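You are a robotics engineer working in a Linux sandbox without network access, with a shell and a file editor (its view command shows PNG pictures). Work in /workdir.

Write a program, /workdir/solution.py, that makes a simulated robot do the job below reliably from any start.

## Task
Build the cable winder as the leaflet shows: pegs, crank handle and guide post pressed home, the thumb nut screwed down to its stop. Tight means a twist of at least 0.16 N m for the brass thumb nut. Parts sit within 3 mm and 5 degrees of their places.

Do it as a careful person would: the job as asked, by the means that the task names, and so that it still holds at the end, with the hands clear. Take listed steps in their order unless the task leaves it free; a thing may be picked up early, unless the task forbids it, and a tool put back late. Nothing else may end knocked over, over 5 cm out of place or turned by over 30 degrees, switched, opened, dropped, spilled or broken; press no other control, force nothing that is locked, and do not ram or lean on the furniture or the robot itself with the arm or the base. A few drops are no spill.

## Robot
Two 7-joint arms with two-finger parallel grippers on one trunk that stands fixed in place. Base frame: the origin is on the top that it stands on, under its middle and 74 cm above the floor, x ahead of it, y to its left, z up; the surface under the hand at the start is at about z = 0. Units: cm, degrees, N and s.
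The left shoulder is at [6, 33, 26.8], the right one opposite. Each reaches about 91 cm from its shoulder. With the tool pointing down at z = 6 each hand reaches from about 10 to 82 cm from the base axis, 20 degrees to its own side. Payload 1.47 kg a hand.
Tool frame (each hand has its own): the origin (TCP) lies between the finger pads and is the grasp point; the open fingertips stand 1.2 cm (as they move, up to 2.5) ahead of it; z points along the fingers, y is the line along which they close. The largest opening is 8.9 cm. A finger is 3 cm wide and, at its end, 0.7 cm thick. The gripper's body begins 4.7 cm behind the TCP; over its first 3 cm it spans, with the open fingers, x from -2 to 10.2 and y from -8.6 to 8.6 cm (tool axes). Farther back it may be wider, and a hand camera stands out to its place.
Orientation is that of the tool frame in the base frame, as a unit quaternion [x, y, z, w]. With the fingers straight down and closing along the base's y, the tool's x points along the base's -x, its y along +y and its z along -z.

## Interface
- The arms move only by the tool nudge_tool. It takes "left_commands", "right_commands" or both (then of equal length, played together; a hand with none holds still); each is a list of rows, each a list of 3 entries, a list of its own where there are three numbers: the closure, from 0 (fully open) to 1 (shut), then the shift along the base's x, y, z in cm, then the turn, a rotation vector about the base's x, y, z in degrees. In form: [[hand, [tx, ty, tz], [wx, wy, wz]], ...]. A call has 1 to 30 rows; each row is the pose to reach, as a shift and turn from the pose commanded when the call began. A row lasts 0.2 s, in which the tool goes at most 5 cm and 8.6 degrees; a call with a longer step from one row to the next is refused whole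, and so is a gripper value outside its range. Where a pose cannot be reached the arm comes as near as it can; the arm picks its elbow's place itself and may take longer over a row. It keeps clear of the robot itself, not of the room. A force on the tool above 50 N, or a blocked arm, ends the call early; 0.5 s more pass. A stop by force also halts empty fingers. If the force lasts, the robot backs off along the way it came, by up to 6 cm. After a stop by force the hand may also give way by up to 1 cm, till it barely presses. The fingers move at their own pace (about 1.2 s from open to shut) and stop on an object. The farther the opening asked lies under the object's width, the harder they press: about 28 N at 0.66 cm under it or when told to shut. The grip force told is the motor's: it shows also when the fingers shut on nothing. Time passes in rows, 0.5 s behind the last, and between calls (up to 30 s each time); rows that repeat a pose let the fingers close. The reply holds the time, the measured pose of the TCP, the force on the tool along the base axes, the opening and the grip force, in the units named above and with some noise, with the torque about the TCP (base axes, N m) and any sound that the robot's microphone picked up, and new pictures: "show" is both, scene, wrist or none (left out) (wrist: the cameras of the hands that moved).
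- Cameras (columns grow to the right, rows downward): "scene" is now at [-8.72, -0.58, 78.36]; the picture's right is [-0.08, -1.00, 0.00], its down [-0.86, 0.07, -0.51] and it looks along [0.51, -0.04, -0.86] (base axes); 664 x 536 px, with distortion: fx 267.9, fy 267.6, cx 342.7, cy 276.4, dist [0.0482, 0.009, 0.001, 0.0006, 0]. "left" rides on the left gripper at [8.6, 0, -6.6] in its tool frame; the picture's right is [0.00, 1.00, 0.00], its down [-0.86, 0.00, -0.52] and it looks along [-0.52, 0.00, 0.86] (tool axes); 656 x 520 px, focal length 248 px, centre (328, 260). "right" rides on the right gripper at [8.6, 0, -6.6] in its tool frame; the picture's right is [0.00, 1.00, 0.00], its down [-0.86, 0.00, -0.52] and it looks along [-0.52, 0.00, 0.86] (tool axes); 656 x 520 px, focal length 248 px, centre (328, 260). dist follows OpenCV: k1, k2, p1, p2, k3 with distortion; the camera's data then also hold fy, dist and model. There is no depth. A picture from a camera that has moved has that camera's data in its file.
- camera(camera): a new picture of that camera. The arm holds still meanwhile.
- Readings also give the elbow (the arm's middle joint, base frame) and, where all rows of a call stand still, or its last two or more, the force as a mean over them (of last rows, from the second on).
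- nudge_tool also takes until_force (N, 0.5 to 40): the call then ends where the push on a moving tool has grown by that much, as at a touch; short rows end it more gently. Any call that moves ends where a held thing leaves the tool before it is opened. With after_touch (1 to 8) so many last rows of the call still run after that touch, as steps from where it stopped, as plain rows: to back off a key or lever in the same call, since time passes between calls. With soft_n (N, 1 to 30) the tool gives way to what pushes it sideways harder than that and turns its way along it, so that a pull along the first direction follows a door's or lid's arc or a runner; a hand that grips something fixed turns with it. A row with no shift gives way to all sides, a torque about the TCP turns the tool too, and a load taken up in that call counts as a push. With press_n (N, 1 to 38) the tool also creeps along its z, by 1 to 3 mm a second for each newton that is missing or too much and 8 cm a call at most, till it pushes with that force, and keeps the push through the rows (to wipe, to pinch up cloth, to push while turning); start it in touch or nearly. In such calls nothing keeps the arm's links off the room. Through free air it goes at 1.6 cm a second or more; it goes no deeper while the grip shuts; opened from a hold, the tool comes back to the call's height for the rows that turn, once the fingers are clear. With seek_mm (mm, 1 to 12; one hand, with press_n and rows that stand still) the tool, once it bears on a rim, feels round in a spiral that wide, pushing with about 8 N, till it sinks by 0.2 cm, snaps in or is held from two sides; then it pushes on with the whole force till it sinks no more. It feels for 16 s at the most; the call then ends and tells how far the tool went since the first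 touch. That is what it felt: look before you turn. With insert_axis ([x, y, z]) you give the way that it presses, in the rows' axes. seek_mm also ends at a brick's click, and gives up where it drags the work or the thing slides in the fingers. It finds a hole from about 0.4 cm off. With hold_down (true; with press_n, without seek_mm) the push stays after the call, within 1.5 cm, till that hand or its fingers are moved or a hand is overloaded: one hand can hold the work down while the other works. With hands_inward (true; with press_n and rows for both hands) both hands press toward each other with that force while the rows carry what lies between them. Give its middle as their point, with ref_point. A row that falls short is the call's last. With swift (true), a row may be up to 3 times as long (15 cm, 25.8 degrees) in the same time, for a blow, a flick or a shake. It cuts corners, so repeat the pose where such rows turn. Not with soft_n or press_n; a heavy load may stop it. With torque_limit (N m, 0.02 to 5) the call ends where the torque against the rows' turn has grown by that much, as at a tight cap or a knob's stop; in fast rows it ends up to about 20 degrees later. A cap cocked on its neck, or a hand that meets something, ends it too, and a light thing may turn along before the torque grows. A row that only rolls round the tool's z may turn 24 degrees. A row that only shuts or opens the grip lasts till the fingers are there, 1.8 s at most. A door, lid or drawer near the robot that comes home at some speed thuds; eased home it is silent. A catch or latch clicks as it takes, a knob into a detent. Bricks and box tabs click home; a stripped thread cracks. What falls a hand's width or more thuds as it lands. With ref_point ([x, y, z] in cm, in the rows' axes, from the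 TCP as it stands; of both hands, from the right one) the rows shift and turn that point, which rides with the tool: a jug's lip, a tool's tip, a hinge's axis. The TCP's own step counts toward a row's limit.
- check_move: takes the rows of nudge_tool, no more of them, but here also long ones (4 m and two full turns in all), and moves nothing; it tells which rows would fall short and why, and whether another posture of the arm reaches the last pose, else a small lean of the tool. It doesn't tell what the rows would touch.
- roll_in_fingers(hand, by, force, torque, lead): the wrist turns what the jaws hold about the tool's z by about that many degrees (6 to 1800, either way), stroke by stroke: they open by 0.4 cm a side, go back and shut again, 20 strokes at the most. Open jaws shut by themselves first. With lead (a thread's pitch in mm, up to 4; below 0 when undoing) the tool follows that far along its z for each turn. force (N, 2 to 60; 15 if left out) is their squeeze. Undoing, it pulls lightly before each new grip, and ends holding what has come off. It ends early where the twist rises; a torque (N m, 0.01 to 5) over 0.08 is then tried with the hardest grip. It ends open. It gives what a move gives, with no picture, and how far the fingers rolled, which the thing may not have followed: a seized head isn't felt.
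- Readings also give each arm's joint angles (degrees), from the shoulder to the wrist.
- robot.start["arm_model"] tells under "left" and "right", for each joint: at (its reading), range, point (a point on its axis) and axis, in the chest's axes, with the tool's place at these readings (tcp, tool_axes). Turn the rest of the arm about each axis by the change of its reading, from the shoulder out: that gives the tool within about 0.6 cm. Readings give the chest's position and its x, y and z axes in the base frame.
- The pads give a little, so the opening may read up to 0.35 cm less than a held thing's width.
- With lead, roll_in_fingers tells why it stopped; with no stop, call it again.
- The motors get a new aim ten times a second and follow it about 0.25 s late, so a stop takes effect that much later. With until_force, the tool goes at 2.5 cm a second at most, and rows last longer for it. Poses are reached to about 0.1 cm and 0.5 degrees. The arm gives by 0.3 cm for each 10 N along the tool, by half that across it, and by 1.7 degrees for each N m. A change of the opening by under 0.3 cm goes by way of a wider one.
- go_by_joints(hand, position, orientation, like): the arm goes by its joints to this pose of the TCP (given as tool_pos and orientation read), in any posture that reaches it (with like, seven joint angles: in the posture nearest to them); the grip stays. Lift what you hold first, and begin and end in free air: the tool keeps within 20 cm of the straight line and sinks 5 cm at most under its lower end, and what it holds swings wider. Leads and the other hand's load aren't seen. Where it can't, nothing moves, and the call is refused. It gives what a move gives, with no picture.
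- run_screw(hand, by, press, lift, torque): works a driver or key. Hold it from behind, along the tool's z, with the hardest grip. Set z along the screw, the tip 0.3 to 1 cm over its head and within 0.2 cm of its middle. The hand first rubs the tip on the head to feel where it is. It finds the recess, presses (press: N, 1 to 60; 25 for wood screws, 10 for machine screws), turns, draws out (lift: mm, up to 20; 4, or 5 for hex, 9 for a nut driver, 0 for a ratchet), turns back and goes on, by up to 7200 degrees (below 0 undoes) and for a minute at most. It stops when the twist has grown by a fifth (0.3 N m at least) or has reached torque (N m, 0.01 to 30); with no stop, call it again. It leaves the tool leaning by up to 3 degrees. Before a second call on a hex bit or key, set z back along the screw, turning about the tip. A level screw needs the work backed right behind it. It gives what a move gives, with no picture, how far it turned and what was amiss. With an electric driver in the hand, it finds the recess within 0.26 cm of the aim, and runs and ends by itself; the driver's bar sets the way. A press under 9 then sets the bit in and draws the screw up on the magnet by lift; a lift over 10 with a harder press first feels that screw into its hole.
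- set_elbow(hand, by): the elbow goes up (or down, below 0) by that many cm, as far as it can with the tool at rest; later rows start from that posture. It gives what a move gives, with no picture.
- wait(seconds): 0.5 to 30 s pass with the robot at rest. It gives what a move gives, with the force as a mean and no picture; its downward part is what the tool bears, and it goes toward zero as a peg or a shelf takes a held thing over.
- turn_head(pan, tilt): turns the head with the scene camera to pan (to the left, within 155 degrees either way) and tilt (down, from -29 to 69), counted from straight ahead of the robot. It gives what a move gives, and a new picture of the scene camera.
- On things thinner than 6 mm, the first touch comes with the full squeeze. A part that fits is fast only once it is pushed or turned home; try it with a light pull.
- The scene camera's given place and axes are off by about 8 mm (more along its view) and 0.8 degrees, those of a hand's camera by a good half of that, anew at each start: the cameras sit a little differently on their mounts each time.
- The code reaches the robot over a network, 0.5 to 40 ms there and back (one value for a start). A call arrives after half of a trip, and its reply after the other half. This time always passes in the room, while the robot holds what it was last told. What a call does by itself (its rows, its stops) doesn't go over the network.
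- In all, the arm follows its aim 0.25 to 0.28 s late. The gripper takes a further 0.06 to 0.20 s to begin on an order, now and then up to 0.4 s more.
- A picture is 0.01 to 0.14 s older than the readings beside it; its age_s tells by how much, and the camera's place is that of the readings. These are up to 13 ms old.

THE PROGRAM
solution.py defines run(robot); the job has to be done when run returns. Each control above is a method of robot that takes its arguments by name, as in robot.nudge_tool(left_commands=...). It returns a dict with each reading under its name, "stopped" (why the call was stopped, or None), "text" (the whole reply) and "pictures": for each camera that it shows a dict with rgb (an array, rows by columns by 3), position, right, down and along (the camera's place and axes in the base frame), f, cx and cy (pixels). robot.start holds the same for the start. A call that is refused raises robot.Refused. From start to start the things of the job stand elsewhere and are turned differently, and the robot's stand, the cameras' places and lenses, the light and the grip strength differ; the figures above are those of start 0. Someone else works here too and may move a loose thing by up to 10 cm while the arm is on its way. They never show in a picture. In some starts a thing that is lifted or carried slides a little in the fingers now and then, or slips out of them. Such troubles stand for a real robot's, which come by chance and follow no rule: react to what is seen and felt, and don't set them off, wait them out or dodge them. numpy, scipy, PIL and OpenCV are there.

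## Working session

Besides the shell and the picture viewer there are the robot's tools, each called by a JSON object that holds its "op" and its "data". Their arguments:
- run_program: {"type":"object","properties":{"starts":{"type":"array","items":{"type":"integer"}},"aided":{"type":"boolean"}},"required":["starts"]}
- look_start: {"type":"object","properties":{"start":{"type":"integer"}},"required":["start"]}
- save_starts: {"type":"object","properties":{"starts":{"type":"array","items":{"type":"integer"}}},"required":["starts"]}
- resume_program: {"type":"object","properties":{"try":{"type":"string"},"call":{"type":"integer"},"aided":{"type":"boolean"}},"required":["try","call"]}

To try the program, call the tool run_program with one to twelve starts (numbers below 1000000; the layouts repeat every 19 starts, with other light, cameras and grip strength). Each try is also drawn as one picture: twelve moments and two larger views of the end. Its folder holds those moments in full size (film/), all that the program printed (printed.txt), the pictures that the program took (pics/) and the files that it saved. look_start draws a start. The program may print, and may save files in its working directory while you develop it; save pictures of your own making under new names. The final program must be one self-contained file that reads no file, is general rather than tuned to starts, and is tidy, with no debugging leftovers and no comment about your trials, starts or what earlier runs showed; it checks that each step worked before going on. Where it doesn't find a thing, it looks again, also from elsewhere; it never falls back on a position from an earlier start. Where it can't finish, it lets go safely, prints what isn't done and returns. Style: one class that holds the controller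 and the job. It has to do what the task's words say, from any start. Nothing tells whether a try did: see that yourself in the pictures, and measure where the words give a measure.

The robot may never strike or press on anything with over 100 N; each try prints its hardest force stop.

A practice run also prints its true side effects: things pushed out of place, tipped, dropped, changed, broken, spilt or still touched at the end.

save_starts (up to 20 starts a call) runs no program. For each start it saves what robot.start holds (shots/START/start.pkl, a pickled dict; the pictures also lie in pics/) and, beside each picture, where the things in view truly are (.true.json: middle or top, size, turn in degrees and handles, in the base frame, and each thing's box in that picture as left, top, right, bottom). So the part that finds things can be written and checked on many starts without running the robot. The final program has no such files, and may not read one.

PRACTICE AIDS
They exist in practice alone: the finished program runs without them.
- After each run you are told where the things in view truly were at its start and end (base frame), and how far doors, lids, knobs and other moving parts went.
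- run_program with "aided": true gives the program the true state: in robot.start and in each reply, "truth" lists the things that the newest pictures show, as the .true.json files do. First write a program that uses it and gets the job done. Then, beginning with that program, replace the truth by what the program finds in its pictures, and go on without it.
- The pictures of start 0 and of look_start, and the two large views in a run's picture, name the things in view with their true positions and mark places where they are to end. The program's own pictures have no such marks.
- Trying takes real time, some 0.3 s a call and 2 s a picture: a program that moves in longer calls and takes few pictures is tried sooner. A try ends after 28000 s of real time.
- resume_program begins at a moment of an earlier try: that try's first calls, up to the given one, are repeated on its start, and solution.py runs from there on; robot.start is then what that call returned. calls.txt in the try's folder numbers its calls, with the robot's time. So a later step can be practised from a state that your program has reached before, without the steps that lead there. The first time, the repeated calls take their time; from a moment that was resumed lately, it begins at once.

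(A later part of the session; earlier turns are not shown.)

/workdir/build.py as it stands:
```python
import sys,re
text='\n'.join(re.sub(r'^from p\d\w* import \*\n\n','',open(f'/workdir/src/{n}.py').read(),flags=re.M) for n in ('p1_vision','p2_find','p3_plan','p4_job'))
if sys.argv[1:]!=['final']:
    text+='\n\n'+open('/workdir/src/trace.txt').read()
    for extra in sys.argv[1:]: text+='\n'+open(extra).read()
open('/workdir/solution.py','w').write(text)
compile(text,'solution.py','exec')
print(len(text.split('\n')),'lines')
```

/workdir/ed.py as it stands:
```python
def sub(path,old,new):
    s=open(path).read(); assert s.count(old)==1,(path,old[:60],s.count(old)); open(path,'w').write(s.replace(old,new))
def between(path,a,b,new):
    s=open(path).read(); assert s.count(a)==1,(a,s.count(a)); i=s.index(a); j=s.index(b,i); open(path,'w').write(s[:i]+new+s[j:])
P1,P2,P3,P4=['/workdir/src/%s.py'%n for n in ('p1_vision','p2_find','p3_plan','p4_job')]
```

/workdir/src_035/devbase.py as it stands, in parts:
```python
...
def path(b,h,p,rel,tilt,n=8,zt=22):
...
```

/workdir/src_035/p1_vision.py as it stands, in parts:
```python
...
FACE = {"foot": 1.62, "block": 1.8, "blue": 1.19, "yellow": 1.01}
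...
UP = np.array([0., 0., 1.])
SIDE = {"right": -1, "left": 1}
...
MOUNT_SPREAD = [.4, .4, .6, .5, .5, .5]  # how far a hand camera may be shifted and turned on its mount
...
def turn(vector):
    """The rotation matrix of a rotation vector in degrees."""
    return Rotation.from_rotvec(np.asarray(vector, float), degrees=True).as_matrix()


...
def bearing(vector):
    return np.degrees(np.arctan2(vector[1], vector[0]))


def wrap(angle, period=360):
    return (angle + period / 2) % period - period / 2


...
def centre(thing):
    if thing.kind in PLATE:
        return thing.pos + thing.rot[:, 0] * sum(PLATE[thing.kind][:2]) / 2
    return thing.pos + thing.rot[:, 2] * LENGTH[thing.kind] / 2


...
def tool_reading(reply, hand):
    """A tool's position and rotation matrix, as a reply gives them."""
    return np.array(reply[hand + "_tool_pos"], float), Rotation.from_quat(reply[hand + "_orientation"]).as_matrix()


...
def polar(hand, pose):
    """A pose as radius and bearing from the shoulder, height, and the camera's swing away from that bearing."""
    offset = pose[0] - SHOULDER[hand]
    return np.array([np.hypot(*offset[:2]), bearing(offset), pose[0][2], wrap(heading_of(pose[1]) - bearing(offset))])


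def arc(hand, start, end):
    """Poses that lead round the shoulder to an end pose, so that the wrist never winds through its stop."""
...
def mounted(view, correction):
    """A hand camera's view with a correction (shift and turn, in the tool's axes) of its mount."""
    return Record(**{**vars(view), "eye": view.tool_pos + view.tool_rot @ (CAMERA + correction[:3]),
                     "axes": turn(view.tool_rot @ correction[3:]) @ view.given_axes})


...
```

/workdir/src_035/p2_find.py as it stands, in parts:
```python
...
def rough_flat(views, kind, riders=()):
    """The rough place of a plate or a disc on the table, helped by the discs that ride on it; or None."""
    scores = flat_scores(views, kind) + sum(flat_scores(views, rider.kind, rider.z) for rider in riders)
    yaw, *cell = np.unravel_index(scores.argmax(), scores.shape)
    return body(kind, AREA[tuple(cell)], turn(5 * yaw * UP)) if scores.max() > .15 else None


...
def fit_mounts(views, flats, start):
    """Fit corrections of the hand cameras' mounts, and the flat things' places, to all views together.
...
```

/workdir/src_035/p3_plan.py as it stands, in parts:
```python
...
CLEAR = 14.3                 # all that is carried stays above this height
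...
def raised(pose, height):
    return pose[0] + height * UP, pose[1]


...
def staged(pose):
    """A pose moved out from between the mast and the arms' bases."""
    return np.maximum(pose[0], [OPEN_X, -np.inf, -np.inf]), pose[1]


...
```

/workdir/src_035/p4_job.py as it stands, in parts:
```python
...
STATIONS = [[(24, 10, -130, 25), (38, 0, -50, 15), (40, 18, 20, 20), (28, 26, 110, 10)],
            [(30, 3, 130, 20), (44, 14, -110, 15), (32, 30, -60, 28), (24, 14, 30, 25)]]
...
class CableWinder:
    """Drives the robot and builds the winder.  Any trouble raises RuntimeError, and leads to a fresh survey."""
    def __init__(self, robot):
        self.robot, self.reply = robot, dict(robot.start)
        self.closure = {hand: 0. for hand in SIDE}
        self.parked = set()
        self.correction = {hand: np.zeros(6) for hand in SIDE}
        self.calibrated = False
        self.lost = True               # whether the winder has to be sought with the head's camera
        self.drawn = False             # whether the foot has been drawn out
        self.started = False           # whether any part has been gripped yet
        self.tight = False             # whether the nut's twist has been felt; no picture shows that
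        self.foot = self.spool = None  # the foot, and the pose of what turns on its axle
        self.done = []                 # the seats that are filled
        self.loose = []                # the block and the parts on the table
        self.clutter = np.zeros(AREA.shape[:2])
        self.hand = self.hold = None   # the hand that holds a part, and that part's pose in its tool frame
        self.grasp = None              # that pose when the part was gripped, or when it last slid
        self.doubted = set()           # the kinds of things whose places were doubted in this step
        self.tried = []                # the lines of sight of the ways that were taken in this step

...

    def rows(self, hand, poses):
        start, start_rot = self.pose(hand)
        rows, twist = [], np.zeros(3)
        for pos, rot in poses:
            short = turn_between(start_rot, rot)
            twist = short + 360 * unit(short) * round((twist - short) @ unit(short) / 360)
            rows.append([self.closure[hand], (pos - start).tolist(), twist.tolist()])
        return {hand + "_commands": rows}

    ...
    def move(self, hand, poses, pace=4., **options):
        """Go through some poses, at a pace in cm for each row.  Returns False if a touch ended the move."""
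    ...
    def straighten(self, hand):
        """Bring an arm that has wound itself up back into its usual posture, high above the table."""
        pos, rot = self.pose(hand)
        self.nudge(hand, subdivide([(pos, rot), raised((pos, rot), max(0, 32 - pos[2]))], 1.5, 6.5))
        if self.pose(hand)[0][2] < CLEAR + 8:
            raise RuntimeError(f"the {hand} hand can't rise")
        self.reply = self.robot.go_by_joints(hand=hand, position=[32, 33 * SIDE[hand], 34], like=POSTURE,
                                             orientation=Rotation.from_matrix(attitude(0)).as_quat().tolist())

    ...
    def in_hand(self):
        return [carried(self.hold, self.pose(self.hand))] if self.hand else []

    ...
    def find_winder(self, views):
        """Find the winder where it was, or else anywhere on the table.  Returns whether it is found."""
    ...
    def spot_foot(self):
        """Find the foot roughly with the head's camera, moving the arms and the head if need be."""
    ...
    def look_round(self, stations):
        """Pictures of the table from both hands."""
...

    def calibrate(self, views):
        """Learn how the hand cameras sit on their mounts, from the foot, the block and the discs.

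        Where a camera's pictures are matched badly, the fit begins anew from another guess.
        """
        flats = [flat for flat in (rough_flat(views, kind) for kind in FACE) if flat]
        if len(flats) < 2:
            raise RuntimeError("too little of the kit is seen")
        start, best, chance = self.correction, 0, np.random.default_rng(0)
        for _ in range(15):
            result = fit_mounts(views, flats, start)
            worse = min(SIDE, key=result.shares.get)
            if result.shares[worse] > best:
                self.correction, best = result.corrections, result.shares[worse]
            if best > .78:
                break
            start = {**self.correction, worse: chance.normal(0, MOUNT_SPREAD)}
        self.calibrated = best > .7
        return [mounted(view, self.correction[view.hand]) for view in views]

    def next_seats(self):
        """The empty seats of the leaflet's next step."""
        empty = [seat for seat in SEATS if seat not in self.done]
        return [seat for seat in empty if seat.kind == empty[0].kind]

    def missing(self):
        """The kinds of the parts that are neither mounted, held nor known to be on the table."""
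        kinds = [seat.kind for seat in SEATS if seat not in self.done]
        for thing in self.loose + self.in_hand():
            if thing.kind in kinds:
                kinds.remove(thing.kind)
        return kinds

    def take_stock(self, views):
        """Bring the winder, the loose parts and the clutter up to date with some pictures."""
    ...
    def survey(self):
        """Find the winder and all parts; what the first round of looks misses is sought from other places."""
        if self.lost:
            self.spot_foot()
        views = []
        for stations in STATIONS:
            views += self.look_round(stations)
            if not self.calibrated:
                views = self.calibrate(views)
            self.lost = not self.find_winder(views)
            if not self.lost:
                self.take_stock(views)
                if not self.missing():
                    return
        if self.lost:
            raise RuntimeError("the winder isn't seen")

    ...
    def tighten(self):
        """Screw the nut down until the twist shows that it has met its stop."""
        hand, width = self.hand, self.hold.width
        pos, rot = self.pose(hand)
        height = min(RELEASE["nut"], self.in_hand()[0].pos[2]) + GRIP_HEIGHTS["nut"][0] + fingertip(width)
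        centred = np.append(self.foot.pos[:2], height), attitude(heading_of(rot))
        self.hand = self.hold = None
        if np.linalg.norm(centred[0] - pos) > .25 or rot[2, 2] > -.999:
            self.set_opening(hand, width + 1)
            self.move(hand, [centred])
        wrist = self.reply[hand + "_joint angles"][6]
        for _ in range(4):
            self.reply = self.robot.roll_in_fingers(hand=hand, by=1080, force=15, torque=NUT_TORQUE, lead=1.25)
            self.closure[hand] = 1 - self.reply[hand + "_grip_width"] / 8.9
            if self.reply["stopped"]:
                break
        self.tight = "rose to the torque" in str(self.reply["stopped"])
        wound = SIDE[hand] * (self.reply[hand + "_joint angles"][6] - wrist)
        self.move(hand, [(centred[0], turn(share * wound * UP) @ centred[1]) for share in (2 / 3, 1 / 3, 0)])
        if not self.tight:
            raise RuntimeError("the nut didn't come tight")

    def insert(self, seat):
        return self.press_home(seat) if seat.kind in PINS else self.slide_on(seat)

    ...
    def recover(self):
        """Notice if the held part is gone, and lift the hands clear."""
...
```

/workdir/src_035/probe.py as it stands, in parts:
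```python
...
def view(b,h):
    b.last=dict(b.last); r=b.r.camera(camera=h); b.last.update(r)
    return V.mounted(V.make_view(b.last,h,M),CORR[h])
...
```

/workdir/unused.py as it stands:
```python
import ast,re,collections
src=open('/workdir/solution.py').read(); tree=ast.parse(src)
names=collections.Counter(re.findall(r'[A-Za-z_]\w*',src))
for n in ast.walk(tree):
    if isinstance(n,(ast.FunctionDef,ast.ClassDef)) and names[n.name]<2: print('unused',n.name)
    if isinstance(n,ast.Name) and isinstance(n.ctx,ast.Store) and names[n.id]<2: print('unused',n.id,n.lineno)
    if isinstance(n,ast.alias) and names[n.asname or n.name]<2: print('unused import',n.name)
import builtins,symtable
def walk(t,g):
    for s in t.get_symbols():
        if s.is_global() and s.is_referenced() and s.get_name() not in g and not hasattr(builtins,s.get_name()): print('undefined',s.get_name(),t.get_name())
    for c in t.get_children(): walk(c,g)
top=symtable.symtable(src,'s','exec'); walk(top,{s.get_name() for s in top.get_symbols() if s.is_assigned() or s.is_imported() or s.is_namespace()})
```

```bash
cd /workdir && sed -n 264,470p src/p1_vision.py
```

```text
# ---------------------------------------------------------------------------- pictures

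def pixels(view, local):
    """The pixels of points given in a camera's own axes."""
    flat = local[..., :2] / np.maximum(local[..., 2:], .5)
    if view.dist is not None:
        square = np.sum(flat ** 2, -1, keepdims=True)
        flat = flat * (1 + view.dist[0] * square + view.dist[1] * square ** 2)
    return flat * view.focal + view.centre


def project(view, points):
    return pixels(view, (points - view.eye) @ view.axes)


def sample(image, spots):
    """An image's values at fractional pixels."""
    flat = spots.reshape(-1, 2).astype(np.float32)
    padded = np.pad(flat, ((0, -len(flat) % 1024 + 1024), (0, 0))).reshape(-1, 1024, 2)
    values = cv2.remap(image, padded, None, cv2.INTER_LINEAR, borderMode=cv2.BORDER_REPLICATE)
    return values.reshape(-1, *image.shape[2:])[:len(flat)].reshape(spots.shape[:-1] + image.shape[2:])


def hidden(points, eye, blockers):
    """Which points some bodies hide from an eye."""
    steps = np.concatenate([np.arange(.08, 2, .12), np.arange(2, 14, .3)])
    path = points[:, None] + unit(eye - points)[:, None] * steps[:, None]
    return np.any([inside(thing, path).any(1) for thing in blockers], 0)


def in_sight(view, points, blockers=()):
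    """Which points are in a picture, hidden neither by its own gripper nor by the given bodies."""
    spots = project(view, points)
    seen = ((points - view.eye) @ view.axes[:, 2] > 2) & np.all((spots > 4) & (spots < view.size - 5), 1)
    if view.hand:
        eye = (view.eye - view.tool_pos) @ view.tool_rot
        rays = (points - view.eye) @ view.tool_rot + 1e-9
        hits = (view.boxes[:, :, None] - eye) / rays
        enter, leave = hits.min(1).max(-1), hits.max(1).min(-1)
        seen &= ~np.any((enter < leave) & (enter < 1) & (leave > 0), 0)
    return seen & ~hidden(points, view.eye, blockers) if blockers else seen


def visible_edges(view, thing, others=()):
    """A body's edge points in its own frame, with their pixels and their normals in the picture."""
    points, tangents, outward = model_edges(thing.kind, (view.eye - thing.pos) @ thing.rot)
    world = thing.pos + points @ thing.rot.T
    seen = in_sight(view, world + .04 * outward @ thing.rot.T, [thing, *others])
    spots = project(view, world[seen])
    along = unit(project(view, world[seen] + .01 * tangents[seen] @ thing.rot.T) - spots)
    return points[seen], spots, along[:, ::-1] * [1, -1]


def match_edges(view, spots, normals, reach):
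    """For each model point, the offset along its normal to the likeliest edge, and its contrast."""
    offsets = np.arange(-reach - 1.5, reach + 1.51, .5)
    lines = spots[:, None] + normals[:, None] * offsets[:, None]
    colours = sum(sample(view.image, lines + side * normals[:, None, ::-1] * [1, -1]) for side in (-1, 0, 1)) / 3
    change = np.linalg.norm(colours[:, 2:] - colours[:, :-2], axis=-1)
    contrast = change / (np.linalg.norm(colours[:, 1:-1], axis=-1) + 40)
    middle, offsets = change[:, 1:-1], offsets[2:-2]
    peaks = (middle >= change[:, :-2]) & (middle >= change[:, 2:])
    merit = peaks * np.sqrt(contrast[:, 1:-1]) * np.exp(-.5 * (offsets / reach) ** 2)
    best, rows = merit.argmax(1), np.arange(len(spots))
    before, peak, after = (change[rows, best + i] for i in range(3))
    shift = np.clip(.5 * (before - after) / np.minimum(before - 2 * peak + after, -1e-6), -.5, .5)
    return offsets[best] + .5 * shift, contrast[rows, best + 1] * peaks[rows, best]


def fit(scene, spread, reaches, others=lambda x: []):
    """Fit parameters so that model edges lie on the pictures' edges.

    scene(x) lists (view, body) pairs and others(x) the bodies that may hide them; spread is how far each
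    parameter is expected to be from 0, and reaches how many pixels away an edge is sought in each round.
    The result holds x, its standard errors, and for each pair the share of edge points found.
    """
    spread = np.array(spread, float)
    x = np.zeros(len(spread))
    for reach in reaches:
        targets = []
        for view, thing in scene(x):
            points, spots, normals = visible_edges(view, thing, others(x))
            offsets, contrast = match_edges(view, spots, normals, reach)
            targets.append((points, normals, np.sum(spots * normals, 1) + offsets, contrast))

        def misses(x):
            return np.concatenate([np.sum(project(view, thing.pos + points @ thing.rot.T) * normals, 1) - aim
                                   for (view, thing), (points, normals, aim, _) in zip(scene(x), targets)])

        contrast = np.concatenate([target[3] for target in targets])
        miss = misses(x)
        slopes = np.stack([(misses(x + 1e-3 * axis) - miss) / 1e-3 for axis in np.eye(len(x))], 1)
        step = np.zeros(len(x))
        for width in np.geomspace(reach, max(.35, reach / 6), 6):
            weights = np.clip(contrast / .04, 0, 1) ** 2 / (1 + ((miss + slopes @ step) / width) ** 2) ** 2
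            normal = slopes.T @ (slopes * weights[:, None]) + np.diag(spread ** -2)
            step = -np.linalg.solve(normal, slopes.T @ (weights * miss) + x / spread ** 2)
        x = x + step
    found = (np.abs(miss + slopes @ step) < .8) * np.clip(contrast / .02 - .5, 0, 1)
    shares = np.split(found, np.cumsum([len(target[0]) for target in targets])[:-1])
    return Record(x=x, error=np.sqrt(np.diag(np.linalg.inv(normal))), counts=np.array([len(s) for s in shares]),
                  shares=np.array([s.sum() / max(len(s), 1) for s in shares]), share=found.sum() / max(len(found), 1))


def best_fit(results):
    return max(results, key=lambda result: result.share)


def mounted(view, correction):
    """A hand camera's view with a correction (shift and turn, in the tool's axes) of its mount."""
    return Record(**{**vars(view), "eye": view.tool_pos + view.tool_rot @ (CAMERA + correction[:3]),
                     "axes": turn(view.tool_rot @ correction[3:]) @ view.given_axes})


def make_view(reply, name):
    picture = reply["pictures"][name]
    axes = np.array([picture["right"], picture["down"], picture["along"]], float).T
    view = Record(hand=None, rgb=picture["rgb"], eye=np.array(picture["position"], float), axes=axes, given_axes=axes,
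                  image=cv2.GaussianBlur(picture["rgb"].astype(np.float32), (0, 0), .6),
                  focal=np.array([picture["f"], picture.get("fy", picture["f"])], float),
                  centre=np.array([picture["cx"], picture["cy"]], float) - .5,
                  size=np.array(picture["rgb"].shape[1::-1]),
                  dist=np.array(picture["dist"], float) if "dist" in picture else None)
    if name != "scene":
        view.hand, view.boxes = name, gripper_boxes(reply[name + "_grip_width"] + .16)[:-1]
        view.tool_pos, view.tool_rot = tool_reading(reply, name)
    return view
```

```bash
cd /workdir && cat > src/short.txt <<'E'
TRIES=3
_trace('calibrate',after=lambda s,r,*a:'%s %s n=%s'%(s.calibrated,s.correction,[v.hand[0] for v in r]))
_trace('find_winder',after=lambda s,r,*a:'%s %s %.0f'%(r,s.foot.pos,bearing(s.foot.rot[:,0])))
_trace('spot_foot',after=lambda s,r,*a:'%s %.0f'%(s.foot.pos,bearing(s.foot.rot[:,0])))
_trace('straighten',lambda s,*a:a,lambda s,r,h:s.reply[h+'_joint angles'])
E
python3 build.py src/short.txt
```

```text
1715 lines
```

{"op": "run_program", "data": {"starts": [218], "aided": true}}

```text
start 218: the program ran to its end; ended at 414 s after 188 calls; force stops 0; side effects: none; picture: runs/037_start218/film.png
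truly, at the start (base frame, cm): winder foot middle [12.9, 2.8, 5.8], turned -98.0 degrees; orange bearing ring middle [35.5, -12.2, 0.6], turned 77.0 degrees; blue disc middle [41.9, 5.2, 1.6], turned 29.0 degrees; yellow disc middle [29.4, 18.2, 1.3], turned 173.0 degrees; winding peg middle [29.5, -12.7, 2.7], turned 21.0 degrees; winding peg middle [48.6, -13.5, 2.7], turned -56.0 degrees; winding peg middle [49.0, -19.2, 2.7], turned -99.0 degrees; winding peg middle [11.1, -16.7, 2.7], turned 168.0 degrees; brass thumb nut middle [46.4, -31.4, 0.7], turned -82.0 degrees; red crank handle middle [17.2, -13.7, 2.7], turned -133.0 degrees; black guide post middle [23.1, -12.2, 3.6], turned -40.0 degrees; peg block middle [31.5, -24.5, 0.9], turned -90.0 degrees; cable winder leaflet middle [61.9, -8.8, 13.3], turned -89.0 degrees; light switch rocker middle [73.5, -47.0, 45.3], turned to 7.0 degrees (shut -7.0, open 7.0); black fuse cap middle [41.5, 28.5, 1.3], turned 90.0 degrees; ceramic fuse middle [42.8, 35.5, 2.0], turned 90.0 degrees
truly, at the end (base frame, cm): winder foot middle [12.9, 2.8, 5.8], turned -98.0 degrees; orange bearing ring middle [35.5, -12.2, 0.6], turned 77.0 degrees; blue disc middle [41.9, 5.2, 1.6], turned 29.0 degrees; yellow disc middle [29.4, 18.2, 1.3], turned 173.0 degrees; winding peg middle [29.5, -12.7, 2.7], turned 21.0 degrees; winding peg middle [48.6, -13.5, 2.7], turned -56.0 degrees; winding peg middle [49.0, -19.2, 2.7], turned -99.0 degrees; winding peg middle [11.1, -16.7, 2.7], turned 168.0 degrees; brass thumb nut middle [46.4, -31.4, 0.7], turned -82.0 degrees; red crank handle middle [17.2, -13.7, 2.7], turned -133.0 degrees; black guide post middle [23.1, -12.2, 3.6], turned -40.0 degrees; silver battery charger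 middle [39.8, 51.0, 3.4], turned 90.0 degrees; plug block middle [42.8, 56.0, 1.8], turned -90.0 degrees; green blanking plug middle [39.8, 42.0, 2.4], turned 90.0 degrees; purple cell middle [43.9, 41.5, 3.5], turned -90.0 degrees; purple cell middle [47.7, 41.5, 3.5], turned 90.0 degrees
truly, parts that move: light switch rocker turns from -7 (shut) to 7 (open) degrees: 7 at the start, 7 to 7 on the way, 7 at the end
 0.0] w 0.6 0.1 e56 show=wrist  
   180 t401 nudge r 13 [31.96, -24.68, 22.84] F [-0.1, 0.4, -0.1] w 0.6 0.0 e44  
   181 t402 nudge r 1 [31.99, -24.67, 22.85] F [-0.2, 0.0, 0.3] w 0.6 0.0 e44 show=wrist  
   183 t405 nudge r 12 [24.06, -8.64, 23.02] F [-0.7, 0.5, 0.2] w 0.6 0.0 e47  
   184 t406 nudge r 1 [24.08, -8.67, 23.0] F [0.1, -0.4, 0.2] w 0.6 0.0 e47 show=wrist  
  * find_winder False [13.11  5.3   0.  ] -99 ['0.42/2410']
Trouble: the winder isn't seen.
FINISH 
RECOVER 
   185 t409 nudge r 3 [24.08, -8.67, 23.01] F [-0.6, -0.2, 0.1] w 0.6 0.1 e47  
   186 t410 nudge r 1 [24.08, -8.67, 23.01] F [0.9, -0.9, 0.3] w 0.6 0.0 e47  
   188 t414 nudge r 18 [30.08, -56.2, 30.13] F [-0.7, 0.4, 0.1] w 0.6 0.0 e54  
Not done: ring, blue, peg, peg, peg, peg, yellow, nut, handle, post
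cpu 315
```

```bash
cd /workdir && cut -c1-330 runs/037_start218/printed.txt | grep -v "nudge [lr] 1 " | head -90; grep "\* calib\|\* find_w\|\* spot" runs/037_start218/printed.txt | cut -c1-300
```

```text
RECOVER 
   1 t1 nudge r 3 [44.8, -35.35, 24.76] F [0.1, -0.5, 0.1] w 8.88 0.0 e51  
   3 t3 nudge l 3 [38.92, 4.22, 29.8] F [0.2, 0.1, 0.7] w 8.85 0.0 e56  
SURVEY 
  * spot_foot [13.  5.  0.] -95 []
   6 t9 nudge l 20 [39.04, 35.01, 30.01] F [-0.3, 0.3, -0.1] w 8.85 0.0 e55  
   7 t13 nudge l 18 [29.78, 56.1, 29.93] F [0.5, 0.0, -0.2] w 8.85 0.0 e55  
   8 check right right hand would fall short: row 3, 4, 5, 6 (row 3: joint 7 at its end (1 is at the shoulder); short by 5.4 cm
   9 check right right hand would fall short: row 3, 4, 5 (row 3: joint 7 at its end (1 is at the shoulder); short by 10.1 cm a
   10 check right right hand would fall short: row 3, 4, 5, 6, 7 (row 3: joint 7 at its end (1 is at the shoulder); short by 6.7
   12 t18 nudge r 18 [27.98, -21.14, 22.98] F [0.1, -0.5, 0.0] w 0.6 0.2 e27  
   13 t19 set_e r 0 [27.99, -21.16, 22.98] F [-0.1, -0.3, -0.1] w 0.6 0.0 e27 by=30  
   15 check right right hand would fall short: row 2, 3, 4, 5 (row 2: the arm would meet the robot's body; short by 4.9 cm and 5
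STRAIGHTEN ('right',)
   16 t22 nudge r 7 [28.07, -21.08, 31.9] F [-0.3, 0.1, 0.4] w 0.6 0.0 e31  
   17 t26 go_by r 0 [31.98, -33.01, 33.96] F [-0.5, -0.2, 0.3] w 0.6 0.1 e52 position=[32, -33, 34] like=[0, -30, 0, 130, 0, 75, 0] orientation=[1.0, 0.0, 0.0, 0.0]  
  * straighten [0.1, -43.0, 0.0, 134.5, -0.1, 88.3, 0.2] []
   18 t28 nudge r 10 [30.02, -55.91, 30.07] F [0.0, 0.6, -0.4] w 0.6 0.0 e55  
   20 t34 nudge l 20 [34.14, 31.71, 26.1] F [0.2, 0.4, -0.7] w 0.58 0.1 e52  
   21 t38 nudge l 18 [24.14, 15.01, 23.19] F [-0.1, 0.2, -0.7] w 0.58 0.1 e55  
   24 t42 nudge l 16 [38.09, 5.04, 22.89] F [0.0, 0.0, 0.7] w 0.58 0.0 e56  
   27 t47 nudge l 18 [39.79, 22.99, 22.98] F [0.0, 0.0, -0.5] w 0.58 0.0 e53  
   30 t52 nudge l 18 [27.83, 31.0, 23.24] F [0.7, -0.3, -0.1] w 0.58 0.0 e46  
  * calibrate True {'left': array([-0.42, -0.01,  0.39, -0.44, -0.24,  0.34]), 'right': array([-1.58, -0.43, -0.02, -1.34,  0.84,  1.61])} n=['r', 'l', 'l', 'l', 'l'] ['0.86/2473']
  * find_winder True [13.07  5.29  0.  ] -98 ['0.93/672']
  * is_seated ('ring', False, array([ 0.  , -0.  , -0.18, -0.  ])) ['0.23/226']
  * take_stock missing ['peg', 'peg', 'peg']; block[ 31.06 -23.63  -0.  ] blue[41.87  5.03 -0.  ] yellow[29.41 18.22  0.  ] ring[ 35.22 -12.32  -0.  ] nut[ 45.69 -30.97  -0.  ] post[ 22.8  -12.24  -0.  ] handle[ 16.8 -13.7  -0. ] peg[ 29.21 -12.78  -0.  ] ['0.28/204']
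   33 t85 nudge l 9 [30.1, 8.02, 22.75] F [-0.4, -0.5, -0.2] w 0.58 0.1 e51  
   36 t91 nudge l 20 [38.01, 13.04, 23.04] F [-0.4, -0.4, 0.6] w 0.58 0.1 e55  
   37 t95 nudge l 18 [44.09, 19.4, 22.75] F [-0.8, 0.4, -0.5] w 0.58 0.0 e57  
   40 t99 nudge l 14 [31.89, 35.27, 23.27] F [0.1, 0.5, 0.2] w 0.58 0.1 e47  
   43 t102 nudge l 10 [24.04, 19.32, 22.77] F [-0.1, -0.7, -0.1] w 0.58 0.0 e28  
   44 t104 set_e l 0 [24.04, 19.32, 22.77] F [0.4, -0.5, 0.2] w 0.58 0.1 e28 by=30  
   47 t108 nudge l 14 [29.91, 55.77, 30.09] F [0.3, -0.2, -0.3] w 0.58 0.1 e55  
   49 t113 nudge r 19 [29.84, 2.17, 22.88] F [-0.7, 0.7, -0.6] w 0.6 0.1 e55  
   52 t118 nudge r 20 [38.11, -2.98, 23.03] F [0.2, -0.3, -0.4] w 0.6 0.0 e56  
   53 t122 nudge r 17 [43.96, -8.65, 22.95] F [-0.3, 0.8, 0.1] w 0.6 0.0 e56  
   56 t126 nudge r 13 [32.0, -24.8, 22.77] F [-0.2, -0.1, -0.3] w 0.6 0.1 e50  
   59 t130 nudge r 12 [24.0, -8.68, 23.21] F [-0.5, 0.4, -0.3] w 0.6 0.0 e37  
  * find_winder False [13.08  5.28  0.  ] -98 ['0.50/1941']
Trouble: the winder isn't seen.
RECOVER 
   61 t134 nudge r 3 [24.02, -8.7, 23.2] F [0.1, 0.2, -0.3] w 0.6 0.1 e37  
SURVEY 
   64 t139 nudge r 18 [30.1, -55.96, 30.09] F [-0.3, 0.0, 0.0] w 0.6 0.1 e55  
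   65 t140 turn_ r 0 [30.11, -55.93, 30.07] F [-0.5, 0.3, -0.4] w 0.6 0.1 e55 pan=0 tilt=60  
  * spot_foot [13.  5.  0.] -95 []
   67 t145 nudge r 20 [35.74, -27.48, 26.36] F [-0.4, 0.5, -0.9] w 0.6 0.0 e53  
   68 t149 nudge r 18 [23.87, -5.12, 22.88] F [-0.2, 0.3, -0.1] w 0.6 0.0 e56  
   71 t154 nudge r 16 [38.05, 5.22, 23.09] F [0.5, -0.3, 0.6] w 0.6 0.1 e56  
   74 t158 nudge r 16 [40.17, -13.13, 22.88] F [0.9, 1.0, 0.2] w 0.6 0.1 e54  
   77 t163 nudge r 18 [27.86, -20.9, 23.1] F [-0.7, 0.2, -0.1] w 0.6 0.0 e45  
   80 t167 nudge r 13 [30.02, -56.1, 29.66] F [0.2, -0.1, 0.2] w 0.6 0.0 e55  
   82 t172 nudge l 20 [34.1, 31.8, 26.49] F [0.1, 0.6, -0.1] w 0.58 0.0 e52  
   83 t176 nudge l 18 [23.96, 15.03, 22.91] F [0.1, -0.4, 0.0] w 0.58 0.1 e55  
   86 t181 nudge l 16 [38.01, 5.17, 22.97] F [-0.6, 0.5, 0.1] w 0.58 0.1 e56  
   89 t186 nudge l 18 [39.93, 22.97, 23.09] F [0.2, -0.4, -0.7] w 0.58 0.1 e51  
   92 t190 nudge l 18 [28.12, 30.96, 22.95] F [-0.3, 1.3, 0.3] w 0.58 0.0 e42  
  * find_winder True [13.08  5.31  0.  ] -98 ['0.59/1151']
  * is_seated ('ring', False, array([ 0.  , -0.  , -0.01,  0.  ])) ['0.16/377']
  * take_stock missing ['peg', 'peg', 'peg', 'yellow', 'handle']; blue[41.86  5.04 -0.  ] ring[ 35.22 -12.3   -0.  ] peg[ 29.22 -12.76   0.  ] post[ 22.8  -12.25  -0.  ] nut[ 45.66 -30.99  -0.  ] ['0.07/457']
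   95 t224 nudge l 9 [30.12, 8.19, 22.81] F [-0.8, 0.7, 0.4] w 0.58 0.1 e42  
   98 t229 nudge l 20 [37.75, 13.17, 22.98] F [-0.3, -0.8, 0.4] w 0.58 0.1 e52  
   99 t233 nudge l 18 [43.97, 19.26, 23.02] F [0.9, -0.2, 0.2] w 0.58 0.1 e56  
   102 t237 nudge l 14 [32.16, 35.5, 23.02] F [-0.2, 0.5, -0.7] w 0.58 0.0 e49  
   105 t240 nudge l 10 [23.87, 19.26, 22.84] F [-0.7, 0.2, 0.1] w 0.58 0.1 e23  
   106 t242 set_e l 0 [23.83, 19.31, 22.85] F [-0.1, 0.5, -1.1] w 0.58 0.2 e38 by=30  
   109 t246 nudge l 14 [29.76, 56.1, 29.98] F [0.4, 0.2, -0.1] w 0.58 0.0 e51  
   111 t251 nudge r 19 [30.1, 2.14, 23.12] F [0.4, -0.3, -0.3] w 0.6 0.1 e50  
   114 t256 nudge r 20 [37.78, -2.66, 23.35] F [0.0, 0.8, 0.4] w 0.6 0.3 e56  
   115 t260 nudge r 18 [43.96, -8.69, 22.97] F [0.0, 0.0, -0.6] w 0.6 0.1 e56  
   118 t264 nudge r 13 [32.14, -24.73, 22.89] F [0.3, 0.1, 0.8] w 0.6 0.1 e51  
   121 t268 nudge r 12 [23.76, -8.59, 22.97] F [0.3, -0.1, -0.5] w 0.6 0.1 e34  
   122 t270 set_e r 0 [23.78, -8.6, 23.06] F [0.6, -0.1, 0.3] w 0.6 0.1 e48 by=30  
  * find_winder False [13.08  5.29  0.  ] -98 ['0.41/2400']
Trouble: the winder isn't seen.
RECOVER 
   124 t274 nudge r 3 [23.78, -8.6, 23.05] F [0.0, -0.3, 1.2] w 0.6 0.1 e48  
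SURVEY 
   127 t279 nudge r 18 [30.12, -56.3, 30.04] F [-0.1, 1.3, -0.3] w 0.6 0.1 e52  
   128 t280 turn_ r 0 [30.14, -56.27, 30.03] F [0.1, -0.4, 0.2] w 0.6 0.0 e52 pan=0 tilt=60  
  * spot_foot [13.  5.  0.] -95 []
   130 t285 nudge r 20 [35.79, -27.38, 26.13] F [-0.2, 1.2, 0.6] w 0.6 0.1 e48  
   131 t289 nudge r 18 [24.03, -5.18, 22.96] F [-0.8, 1.0, 0.3] w 0.6 0.0 e50  
   134 t294 nudge r 16 [37.85, 5.16, 23.12] F [-0.8, -0.6, 0.5] w 0.6 0.0 e56  
   137 t298 nudge r 16 [40.18, -13.04, 22.99] F [-0.8, 0.1, -0.4] w 0.6 0.1 e54  
   140 t303 nudge r 18 [27.8, -20.89, 23.16] F [0.1, 0.3, 0.6] w 0.6 0.1 e52  
   143 t307 nudge r 13 [30.04, -55.99, 29.72] F [-0.3, 0.5, 0.1] w 0.6 0.1 e44  
   145 t312 nudge l 20 [34.52, 31.7, 26.42] F [-0.1, -0.8, 0.7] w 0.58 0.1 e45  
   146 t316 nudge l 18 [23.81, 15.12, 23.21] F [0.9, -0.2, 0.1] w 0.58 0.1 e44  
  * spot_foot [13.  5.  0.] -95 []
  * calibrate True {'left': array([-0.42, -0.01,  0.39, -0.44, -0.24,  0.34]), 'right': array([-1.58, -0.43, -0.02, -1.34,  0.84,  1.61])} n=['r', 'l', 'l', 'l', 'l'] ['0.86/2473']
  * find_winder True [13.07  5.29  0.  ] -98 ['0.93/672']
  * find_winder False [13.08  5.28  0.  ] -98 ['0.50/1941']
  * spot_foot [13.  5.  0.] -95 []
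  * find_winder True [13.08  5.31  0.  ] -98 ['0.59/1151']
  * find_winder False [13.08  5.29  0.  ] -98 ['0.41/2400']
  * spot_foot [13.  5.  0.] -95 []
  * find_winder True [13.11  5.32  0.  ] -99 ['0.58/1158']
  * find_winder False [13.11  5.3   0.  ] -99 ['0.42/2410']
```

```bash
cd /workdir && cat > t48.py <<'E'
import pickle,sys,glob,numpy as np
sys.path.insert(0,'src')
from p1_vision import *
def load(p):
    f=open(p,'rb'); out=[]
    while True:
        try: out.append(pickle.load(f))
        except EOFError: return out
rows=[]
for p in sorted(glob.glob('runs/02[5-9]_*/log.pkl'))+sorted(glob.glob('runs/03*/log.pkl')):
    for i,(n,k,r) in enumerate(load(p)):
        if n in('check_move','refused','camera'): continue
        for h in SIDE:
            pose=tool_reading(r,h); j=r[h+'_joint angles'][6]
            rows.append((wrap(polar(h,pose)[3]-SIDE[h]*j),j,polar(h,pose)[3],np.degrees(np.arcsin(pose[1][2,0])),p,i,h))
o=np.array([r[0] for r in rows]); print(len(o),np.percentile(np.abs(o),[50,90,99,99.9,100]))
seen=set()
for r in sorted(rows,key=lambda r:-abs(r[0])):
    if r[4] not in seen and len(seen)<14: seen.add(r[4]); print(np.round(r[:4]),r[4:])
print('starts')
for p in sorted(glob.glob('shots/*/start.pkl')):
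    r=pickle.load(open(p,'rb'))
    for h in SIDE:
        s=polar(h,tool_reading(r,h))[3]; j=r[h+'_joint angles'][6]
        if abs(s-SIDE[h]*j)>60 or abs(s)>170: print(p,h,round(s),j,r[h+'_tool_pos'])
print(len(glob.glob('shots/*/start.pkl')))
E
python3 t48.py; grep -n "arc(" src/p*.py
```

```text
31588 [ 15.19206504  44.05776887 147.02368911 166.97451629 177.56146788]
[178. -77. 101. -35.] ('runs/027_start64/log.pkl', 777, 'left')
[-173.   43. -130.   25.] ('runs/027_start61/log.pkl', 502, 'left')
[ 171. -123.   48.  -35.] ('runs/027_start66/log.pkl', 590, 'left')
[167.  34. 133. -35.] ('runs/029_start64/log.pkl', 0, 'right')
[167. 128.  38. -34.] ('runs/027_start57/log.pkl', 464, 'right')
[148. 148.   0.  -0.] ('runs/025_start45/log.pkl', 607, 'right')
[-96. 139.  43.  55.] ('runs/027_start63/log.pkl', 622, 'left')
[  82. -168. -110.   10.] ('runs/037_start218/log.pkl', 16, 'right')
[ -79. -152.   73.   55.] ('runs/025_start44/log.pkl', 300, 'right')
[ 77.  43. 120. -36.] ('runs/027_start60/log.pkl', 411, 'left')
[-71. 159. 130.  25.] ('runs/034_start128/log.pkl', 273, 'right')
[  69.  161. -130.   25.] ('runs/034_start127/log.pkl', 364, 'left')
[ -66.   52. -118.  -36.] ('runs/032_start122/log.pkl', 129, 'right')
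[-64. 166. 130.  25.] ('runs/034_start123/log.pkl', 334, 'right')
starts
shots/1/start.pkl right 174 -151.4 [43.8, -28.9, 27.46]
shots/14/start.pkl right 177 -138.5 [33.68, -31.73, 39.89]
shots/17/start.pkl right -172 161.1 [48.58, -39.0, 27.22]
shots/18/start.pkl right 172 -139.5 [36.1, -28.97, 33.33]
shots/3/start.pkl right 174 -138.5 [35.51, -29.67, 34.03]
shots/9/start.pkl right -173 153.8 [41.83, -37.37, 30.38]
19
src/p1_vision.py:239:def arc(hand, start, end):
src/p4_job.py:93:        return [staged(start), *arc(hand, staged(start), staged(end)), end]
```

```bash
cd /workdir && cat > e3.py <<'E'
from ed import *
sub(P1,'''def arc(hand, start, end):
    """Poses that lead round the shoulder to an end pose, so that the wrist never winds through its stop."""
    first, last = polar(hand, start), polar(hand, end)
''','''def arc(hand, start, end, wound):
    """Poses that lead round the shoulder to an end pose, so that the wrist never winds through its stop.

    Near half a turn the start pose doesn't tell which way the wrist is wound; the last joint's reading does.
    """
    first, last = polar(hand, start), polar(hand, end)
    if abs(first[3]) > 160:
        first[3] = wound + wrap(first[3] - wound)
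''')
sub(P4,'''*arc(hand, staged(start), staged(end)), end]''','''*arc(hand, staged(start), staged(end), self.wound(hand)), end]''')
sub(P4,'''    def rows(self, hand, poses):
''','''    def wound(self, hand):
        """How far the last joint has turned a downward tool to the left."""
        return SIDE[hand] * self.reply[hand + "_joint angles"][6]

    def rows(self, hand, poses):
''')
sub(P4,'''        wrist = self.reply[hand + "_joint angles"][6]
''','''        before = self.wound(hand)
''')
sub(P4,'''        wound = SIDE[hand] * (self.reply[hand + "_joint angles"][6] - wrist)
        self.move(hand, [(centred[0], turn(share * wound * UP) @ centred[1]) for share in (2 / 3, 1 / 3, 0)])
''','''        angles = np.linspace(self.wound(hand) - before, 0, 4)[1:]
        self.move(hand, [(centred[0], turn(angle * UP) @ centred[1]) for angle in angles])
''')
sub(P4,'''raised((pos, rot), max(0, 32 - pos[2]))], 1.5, 6.5))
        if self.pose(hand)[0][2] < CLEAR + 8:''','''raised((pos, rot), max(0, 38 - pos[2]))], 1.5, 6.5))
        if self.pose(hand)[0][2] < CLEAR + 10:''')
sub(P4,'''position=[32, 33 * SIDE[hand], 34]''','''position=[32, 33 * SIDE[hand], 38]''')
sub(P4,'''        Where a camera's pictures are matched badly, the fit begins anew from another guess.
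        """
        flats = [flat for flat in (rough_flat(views, kind) for kind in FACE) if flat]
        if len(flats) < 2:
            raise RuntimeError("too little of the kit is seen")
''','''        Where a camera's pictures are matched badly, the fit begins anew from another guess.  It is
        trusted only if it rests on several pictures of each camera.
        """
        taken = [thing.kind for thing in self.done + self.in_hand()]
        flats = [flat for flat in (rough_flat(views, kind) for kind in FACE if kind not in taken) if flat]
        if len(flats) < 2:
            raise RuntimeError("too little of the kit is seen")
''')
sub(P4,'''        self.calibrated = best > .7
''','''        self.calibrated = best > .7 and all(sum(view.hand == hand for view in views) > 2 for hand in SIDE)
''')
sub(P4,'''                if not self.missing():
                    return
        if self.lost:
            raise''','''                if self.calibrated and not self.missing():
                    return
        if self.lost:
            self.calibrated &= self.started
            raise''')
E
PYTHONPATH=/workdir python3 e3.py; grep -n "def survey" -A24 src/p4_job.py
```

```text
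318:    def survey(self):
319-        """Find the winder and all parts; what the first round of looks misses is sought from other places."""
320-        if self.lost:
321-            self.spot_foot()
322-        views = []
323-        for stations in STATIONS:
324-            views += self.look_round(stations)
325-            if not self.calibrated:
326-                views = self.calibrate(views)
327-            self.lost = not self.find_winder(views)
328-            if not self.lost:
329-                self.take_stock(views)
330-                if self.calibrated and not self.missing():
331-                    return
332-        if self.lost:
333-            self.calibrated &= self.started
334-            raise RuntimeError("the winder isn't seen")
335-
336-    # ------------------------------------------------------------------------ planning
337-
338-    def obstacles(self, but=None):
339-        """Points of the known things, and points on top of the unknown ones."""
340-        solid = [surface(thing) for thing in self.winder() + self.loose if thing is not but]
341-        guessed = (AREA + self.clutter[..., None] * UP)[::2, ::2][self.clutter[::2, ::2] > 0]
342-        return np.concatenate(solid + [robot_points(self.reply["head pan, tilt"][0])]), guessed
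```

```bash
cd /workdir && cat > e4.py <<'E'
from ed import *
between(P4,'    def calibrate(self, views):','    def next_seats(self):','''    def calibrate(self, views):
        """Learn how the hand cameras sit on their mounts, from the foot, the block and the discs on the table.

        Where a camera's pictures are matched badly, the fit begins anew from another guess.
        Returns whether it can be trusted: it has to match several pictures of each camera.
        """
        flats = [flat for flat in (rough_flat(views, kind) for kind in FACE) if flat]
        if len(flats) < 2:
            return False
        start, best, chance = self.correction, 0, np.random.default_rng(0)
        for _ in range(15):
            result = fit_mounts(views, flats, start)
            worse = min(SIDE, key=result.shares.get)
            if result.shares[worse] > best:
                self.correction, best = result.corrections, result.shares[worse]
            if best > .78:
                break
            start = {**self.correction, worse: chance.normal(0, MOUNT_SPREAD)}
        return best > .7 and all(sum(view.hand == hand for view in views) > 2 for hand in SIDE)

''')
between(P4,'    def survey(self):','    # ------------------------------------------------------------------------ planning','''    def survey(self):
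        """Find the winder and all parts; what the first round of looks misses is sought from other places."""
        if self.lost:
            self.spot_foot()
        views = []
        for stations in STATIONS:
            views += self.look_round(stations)
            trusted = bool(self.done) or self.calibrate(views)
            views = [mounted(view, self.correction[view.hand]) for view in views]
            self.lost = not self.find_winder(views)
            if not self.lost:
                self.take_stock(views)
                if trusted and not self.missing():
                    return
        if self.lost:
            raise RuntimeError("the winder isn't seen")

''')
sub(P4,'''        self.calibrated = False
''','')
E
PYTHONPATH=/workdir python3 e4.py; python3 build.py final; python3 unused.py; grep -n "calibrated" src/p*.py src/*.txt; sed -n 228,262p src/p4_job.py
```

```text
1647 lines
unused __init__
src/res.txt:7:    s.correction={k:np.array(v) for k,v in c.items()}; s.calibrated=s.started=True; s.lost=False
src/short.txt:2:_trace('calibrate',after=lambda s,r,*a:'%s %s n=%s'%(s.calibrated,s.correction,[v.hand[0] for v in r]))

    def is_holding(self):
        width, force = self.reply[self.hand + "_grip_width"], self.reply[self.hand + "_grip_force"]
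        return width > self.hold.width - .55 and force > 5

    def check_grip(self):
        if not self.is_holding():
            raise RuntimeError(f"the {self.hold.kind} isn't in the fingers")

    # ------------------------------------------------------------------------ surveying

    def spot_foot(self):
        """Find the foot roughly with the head's camera, moving the arms and the head if need be."""
        foot = None if self.foot else rough_flat([prepared(make_view(self.robot.start, "scene"))], "foot")
        for pan in (0, -40, 40):
            if foot is None:
                for hand in SIDE:
                    self.park(hand)
                self.reply = self.robot.turn_head(pan=pan, tilt=60)
                foot = rough_flat([prepared(make_view(self.reply, "scene"))], "foot")
        if foot is None:
            raise RuntimeError("the winder's foot isn't seen")
        self.foot = self.spool = foot

    def look_round(self, stations):
        """Pictures of the table from both hands."""
        views = []
        for hand in sorted(SIDE, key=lambda hand: hand in self.parked):
            if hand != self.hand:
                self.set_opening(hand, .6, wait=False)
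            for x, away, swing, tilt in stations:
                pos = np.array([x, SIDE[hand] * max(SIDE[hand] * self.foot.pos[1] + away, -10), 23])
                pose = pos, attitude(bearing(pos - SHOULDER[hand]) + SIDE[hand] * swing, tilt)
                if self.can_reach(hand, pose):
                    self.travel(hand, pose)
```

```bash
cd /workdir && python3 - <<'E'
import json,glob
for p in sorted(glob.glob('runs/036_start218/pics/*.json'),key=lambda p:int(p.split('/')[-1].split('_')[0])):
    j=json.load(open(p)); print(p.split('/')[-1][:-5],[round(v) for v in j['position']],end='; ')
E
```

```text
000_left [30, 4, 36]; 000_scene [-9, 0, 78]; 000_right [36, -35, 31]; 016_right [29, -28, 31]; 026_left [19, 15, 33]; 030_left [38, -2, 31]; 033_left [46, 23, 32]; 037_left [26, 38, 31]; 041_left [31, 14, 32]; 046_left [40, 14, 31]; 050_left [34, 32, 33]; 054_left [29, 19, 32]; 061_right [31, -3, 32]; 066_right [38, -5, 32]; 069_right [33, -20, 33]; 073_right [28, -7, 33]; 078_right [46, -12, 21]; 085_right [19, -5, 33]; 088_right [37, 12, 32]; 092_right [46, -12, 32]; 095_right [29, -28, 31]; 102_left [19, 15, 33]; 105_left [38, -1, 31]; 109_left [46, 24, 32]; 112_left [26, 38, 31]; 116_left [31, 14, 32]; 120_left [40, 14, 32]; 124_left [34, 32, 33]; 128_left [29, 19, 33]; 133_right [32, -3, 32]; 138_right [39, -5, 32]; 141_right [33, -20, 33]; 146_right [29, -7, 33]; 151_scene [-9, 0, 78]; 155_right [19, -5, 33]; 158_right [36, 11, 32]; 162_right [46, -12, 32]; 165_right [29, -28, 31]; 172_left [19, 15, 32]; 175_left [38, -1, 32]; 178_left [46, 23, 32]; 181_left [26, 38, 31]; 185_left [30, 14, 32]; 189_left [40, 14, 32]; 192_left [34, 32, 33]; 195_left [29, 19, 33]; 201_right [32, -3, 32]; 205_right [39, -5, 31]; 208_right [33, -20, 33]; 212_right [29, -7, 33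]; 217_scene [-9, 0, 78]; 221_right [19, -6, 33]; 224_right [37, 12, 32]; 227_right [46, -12, 32]; 230_right [29, -28, 31]; 237_left [19, 15, 33]; 240_left [38, -2, 32]; 243_left [46, 23, 32]; 247_left [26, 38, 31]; 251_left [30, 14, 32]; 255_left [40, 14, 32]; 258_left [34, 31, 33]; 262_left [29, 19, 33]; 268_right [31, -4, 33]; 272_right [39, -5, 32]; 275_right [33, -20, 33]; 278_right [28, -7, 33]; 283_scene [-9, 0, 78]; 287_right [19, -6, 33]; 290_right [37, 11, 32]; 293_right [46, -12, 32]; 296_right [29, -28, 31]; 303_left [19, 14, 33]; 306_left [38, -1, 32]; 309_left [46, 23, 32]; 312_left [26, 38, 31]; 316_left [30, 14, 32]; 320_left [40, 14, 32]; 323_left [34, 31, 33]; 326_left [29, 19, 32]; 331_right [32, -4, 32]; 336_right [39, -5, 32]; 339_right [33, -20, 33]; 342_right [29, -7, 33]; 347_scene [-9, 0, 78]; 351_right [19, -6, 33]; 354_right [37, 12, 32]; 357_right [46, -12, 32]; 360_right [29, -28, 31]; 366_left [19, 15, 33]; 370_left [38, -2, 32]; 373_left [46, 23, 32]; 376_left [26, 38, 31]; 380_left [30, 14, 32]; 384_left [40, 14, 32]; 387_left [35, 31, 33]; 391_left [29, 19, 33]; 396_right [32, -3, 33]; 400_right [39, -5, 32]; 404_right [33, -20, 33]; 407_right [28, -7, 33]; 412_scene [-9, 0, 78]; 416_right [19, -6, 33]; 419_right [37, 11, 32]; 422_right [46, -12, 32]; 425_right [29, -28, 31]; 431_left [19, 15, 32]; 434_left [38, -2, 32]; 438_left [46, 23, 32]; 441_left [26, 38, 31]; 444_left [31, 14, 32]; 449_left [40, 14, 32]; 452_left [34, 31, 33]; 456_left [29, 19, 32]; 461_right [32, -3, 32]; 465_right [38, -5, 32]; 468_right [33, -20, 33]; 472_right [29, -7, 33]; 477_scene [-9, 0, 78]; 481_right [19, -5, 33]; 484_right [37, 12, 31]; 487_right [46, -12, 32]; 490_right [29, -28, 31]; 496_left [19, 15, 33]; 499_left [38, -2, 32]; 502_left [46, 24, 32];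 505_left [26, 38, 31]; 509_left [30, 14, 32]; 513_left [40, 15, 32]; 516_left [35, 31, 33]; 519_left [29, 19, 33]; 524_right [32, -3, 32]; 528_right [39, -5, 32]; 531_right [33, -20, 33]; 534_right [29, -7, 33]; 539_scene [-9, 0, 78]; 543_right [19, -6, 32]; 546_right [36, 12, 32]; 549_right [46, -12, 32]; 552_right [29, -28, 31]; 558_left [19, 14, 33]; 561_left [38, -2, 31]; 564_left [46, 23, 32]; 567_left [26, 38, 31]; 571_left [30, 15, 32]; 575_left [40, 14, 32]; 578_left [34, 31, 33]; 582_left [29, 19, 33]; 587_right [32, -4, 32]; 591_right [39, -5, 32]; 594_right [33, -20, 33]; 597_right [28, -7, 33]; 602_scene [-9, 0, 78]; 606_right [19, -6, 33]; 609_right [37, 12, 31]; 612_right [45, -12, 32]; 615_right [29, -28, 31]; 621_left [19, 14, 32]; 624_left [38, -2, 32]; 627_left [46, 24, 32]; 630_left [26, 38, 31]; 634_left [30, 14, 32]; 638_left [40, 14, 32]; 641_left [35, 31, 33]; 645_left [29, 19, 33]; 650_right [31, -3, 32]; 654_right [38, -4, 32]; 657_right [33, -20, 33]; 660_right [28, -7, 33]; 665_scene [-9, 0, 78]; 669_right [19, -6, 33]; 672_right [37, 12, 32]; 675_right [45, -12, 32]; 678_right [29, -28, 31]; 684_left [19, 15, 32]; 687_left [38, -2, 32]; 690_left [46, 23, 32]; 693_left [26, 38, 31]; 697_left [30, 14, 32]; 701_left [40, 14, 32]; 704_left [34, 31, 33]; 707_left [29, 19, 32]; 712_right [31, -3, 33]; 716_right [39, -5, 32]; 719_right [33, -20, 33]; 722_right [28, -7, 33]; 727_scene [-9, 0, 78]; 731_right [19, -6, 33]; 734_right [37, 12, 32]; 737_right [46, -12, 32]; 740_right [29, -28, 31]; 746_left [19, 15, 33]; 749_left [38, -2, 32]; 752_left [46, 23, 32]; 755_left [26, 38, 31]; 759_left [31, 14, 32]; 763_left [40, 14, 32]; 766_left [34, 31, 33]; 770_left [29, 19, 33]; 775_right [31, -4, 32]; 779_right [39, -5, 32]; 782_right [33, -20, 33]; 786_right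 [29, -7, 33]; 
```

```bash
cd /workdir && cat > src/survey.txt <<'E'
_trace('calibrate',after=lambda s,r,*a:'%s %s n=%s'%(r,s.correction,''.join(v.hand[0] for v in a[0])))
_trace('find_winder',after=lambda s,r,*a:'%s %s %.0f'%(r,s.foot.pos,bearing(s.foot.rot[:,0])))
_trace('straighten',lambda s,*a:a,lambda s,r,h:s.reply[h+'_joint angles'])
_seen={}
_look=CableWinder.look
def _look2(s,hand):
    v=_look(s,hand)
    for t in s.reply.get('truth') or []: _seen[(t['name'],tuple(np.round(t['centre']).astype(int)))]=t
    return v
CableWinder.look=_look2
def _survey_only(s):
    print('START',*['%s swing %.0f wound %.0f'%(h,polar(h,s.pose(h))[3],s.wound(h)) for h in SIDE])
    try:
        s.recover(); s.survey()
    except (RuntimeError,s.robot.Refused) as e: print('Trouble:',e); return
    errs=[]
    for p in [s.foot]+s.loose:
        T=[t for t in _seen.values() if {**_NAMES,'foot':'winder foot','block':'peg block'}[p.kind] in t['name']]
        if T: errs.append((min(np.linalg.norm((t['centre']-centre(p))[:2]) for t in T),p.kind))
    print('RESULT missing',s.missing(),'worst %.2f %s'%max(errs),'median %.2f'%np.median([e[0] for e in errs]),'n',len(errs),'t%.0f'%s.reply['clock'])
CableWinder.build=_survey_only
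CableWinder.finish=lambda s:None
E
cat > sumv.sh <<'E'
#!/bin/bash
for d in $(ls -d /workdir/runs/$1_start* | sort -t t -k3 -n); do f=$d/printed.txt; echo "$(basename $d) $(grep -h ^START $f | cut -c7-) | $(grep -h '\* calibrate' $f | sed 's/{.*}//' | cut -c15- | tr '\n' ' ') fails $(grep -c ' check ' $f) $(grep -h '^RESULT\|^Trouble\|CRASH\|^STRAIGHTEN' $f | tr '\n' ' ')"; done
E
chmod +x sumv.sh; python3 build.py src/survey.txt
```

```text
1740 lines
```

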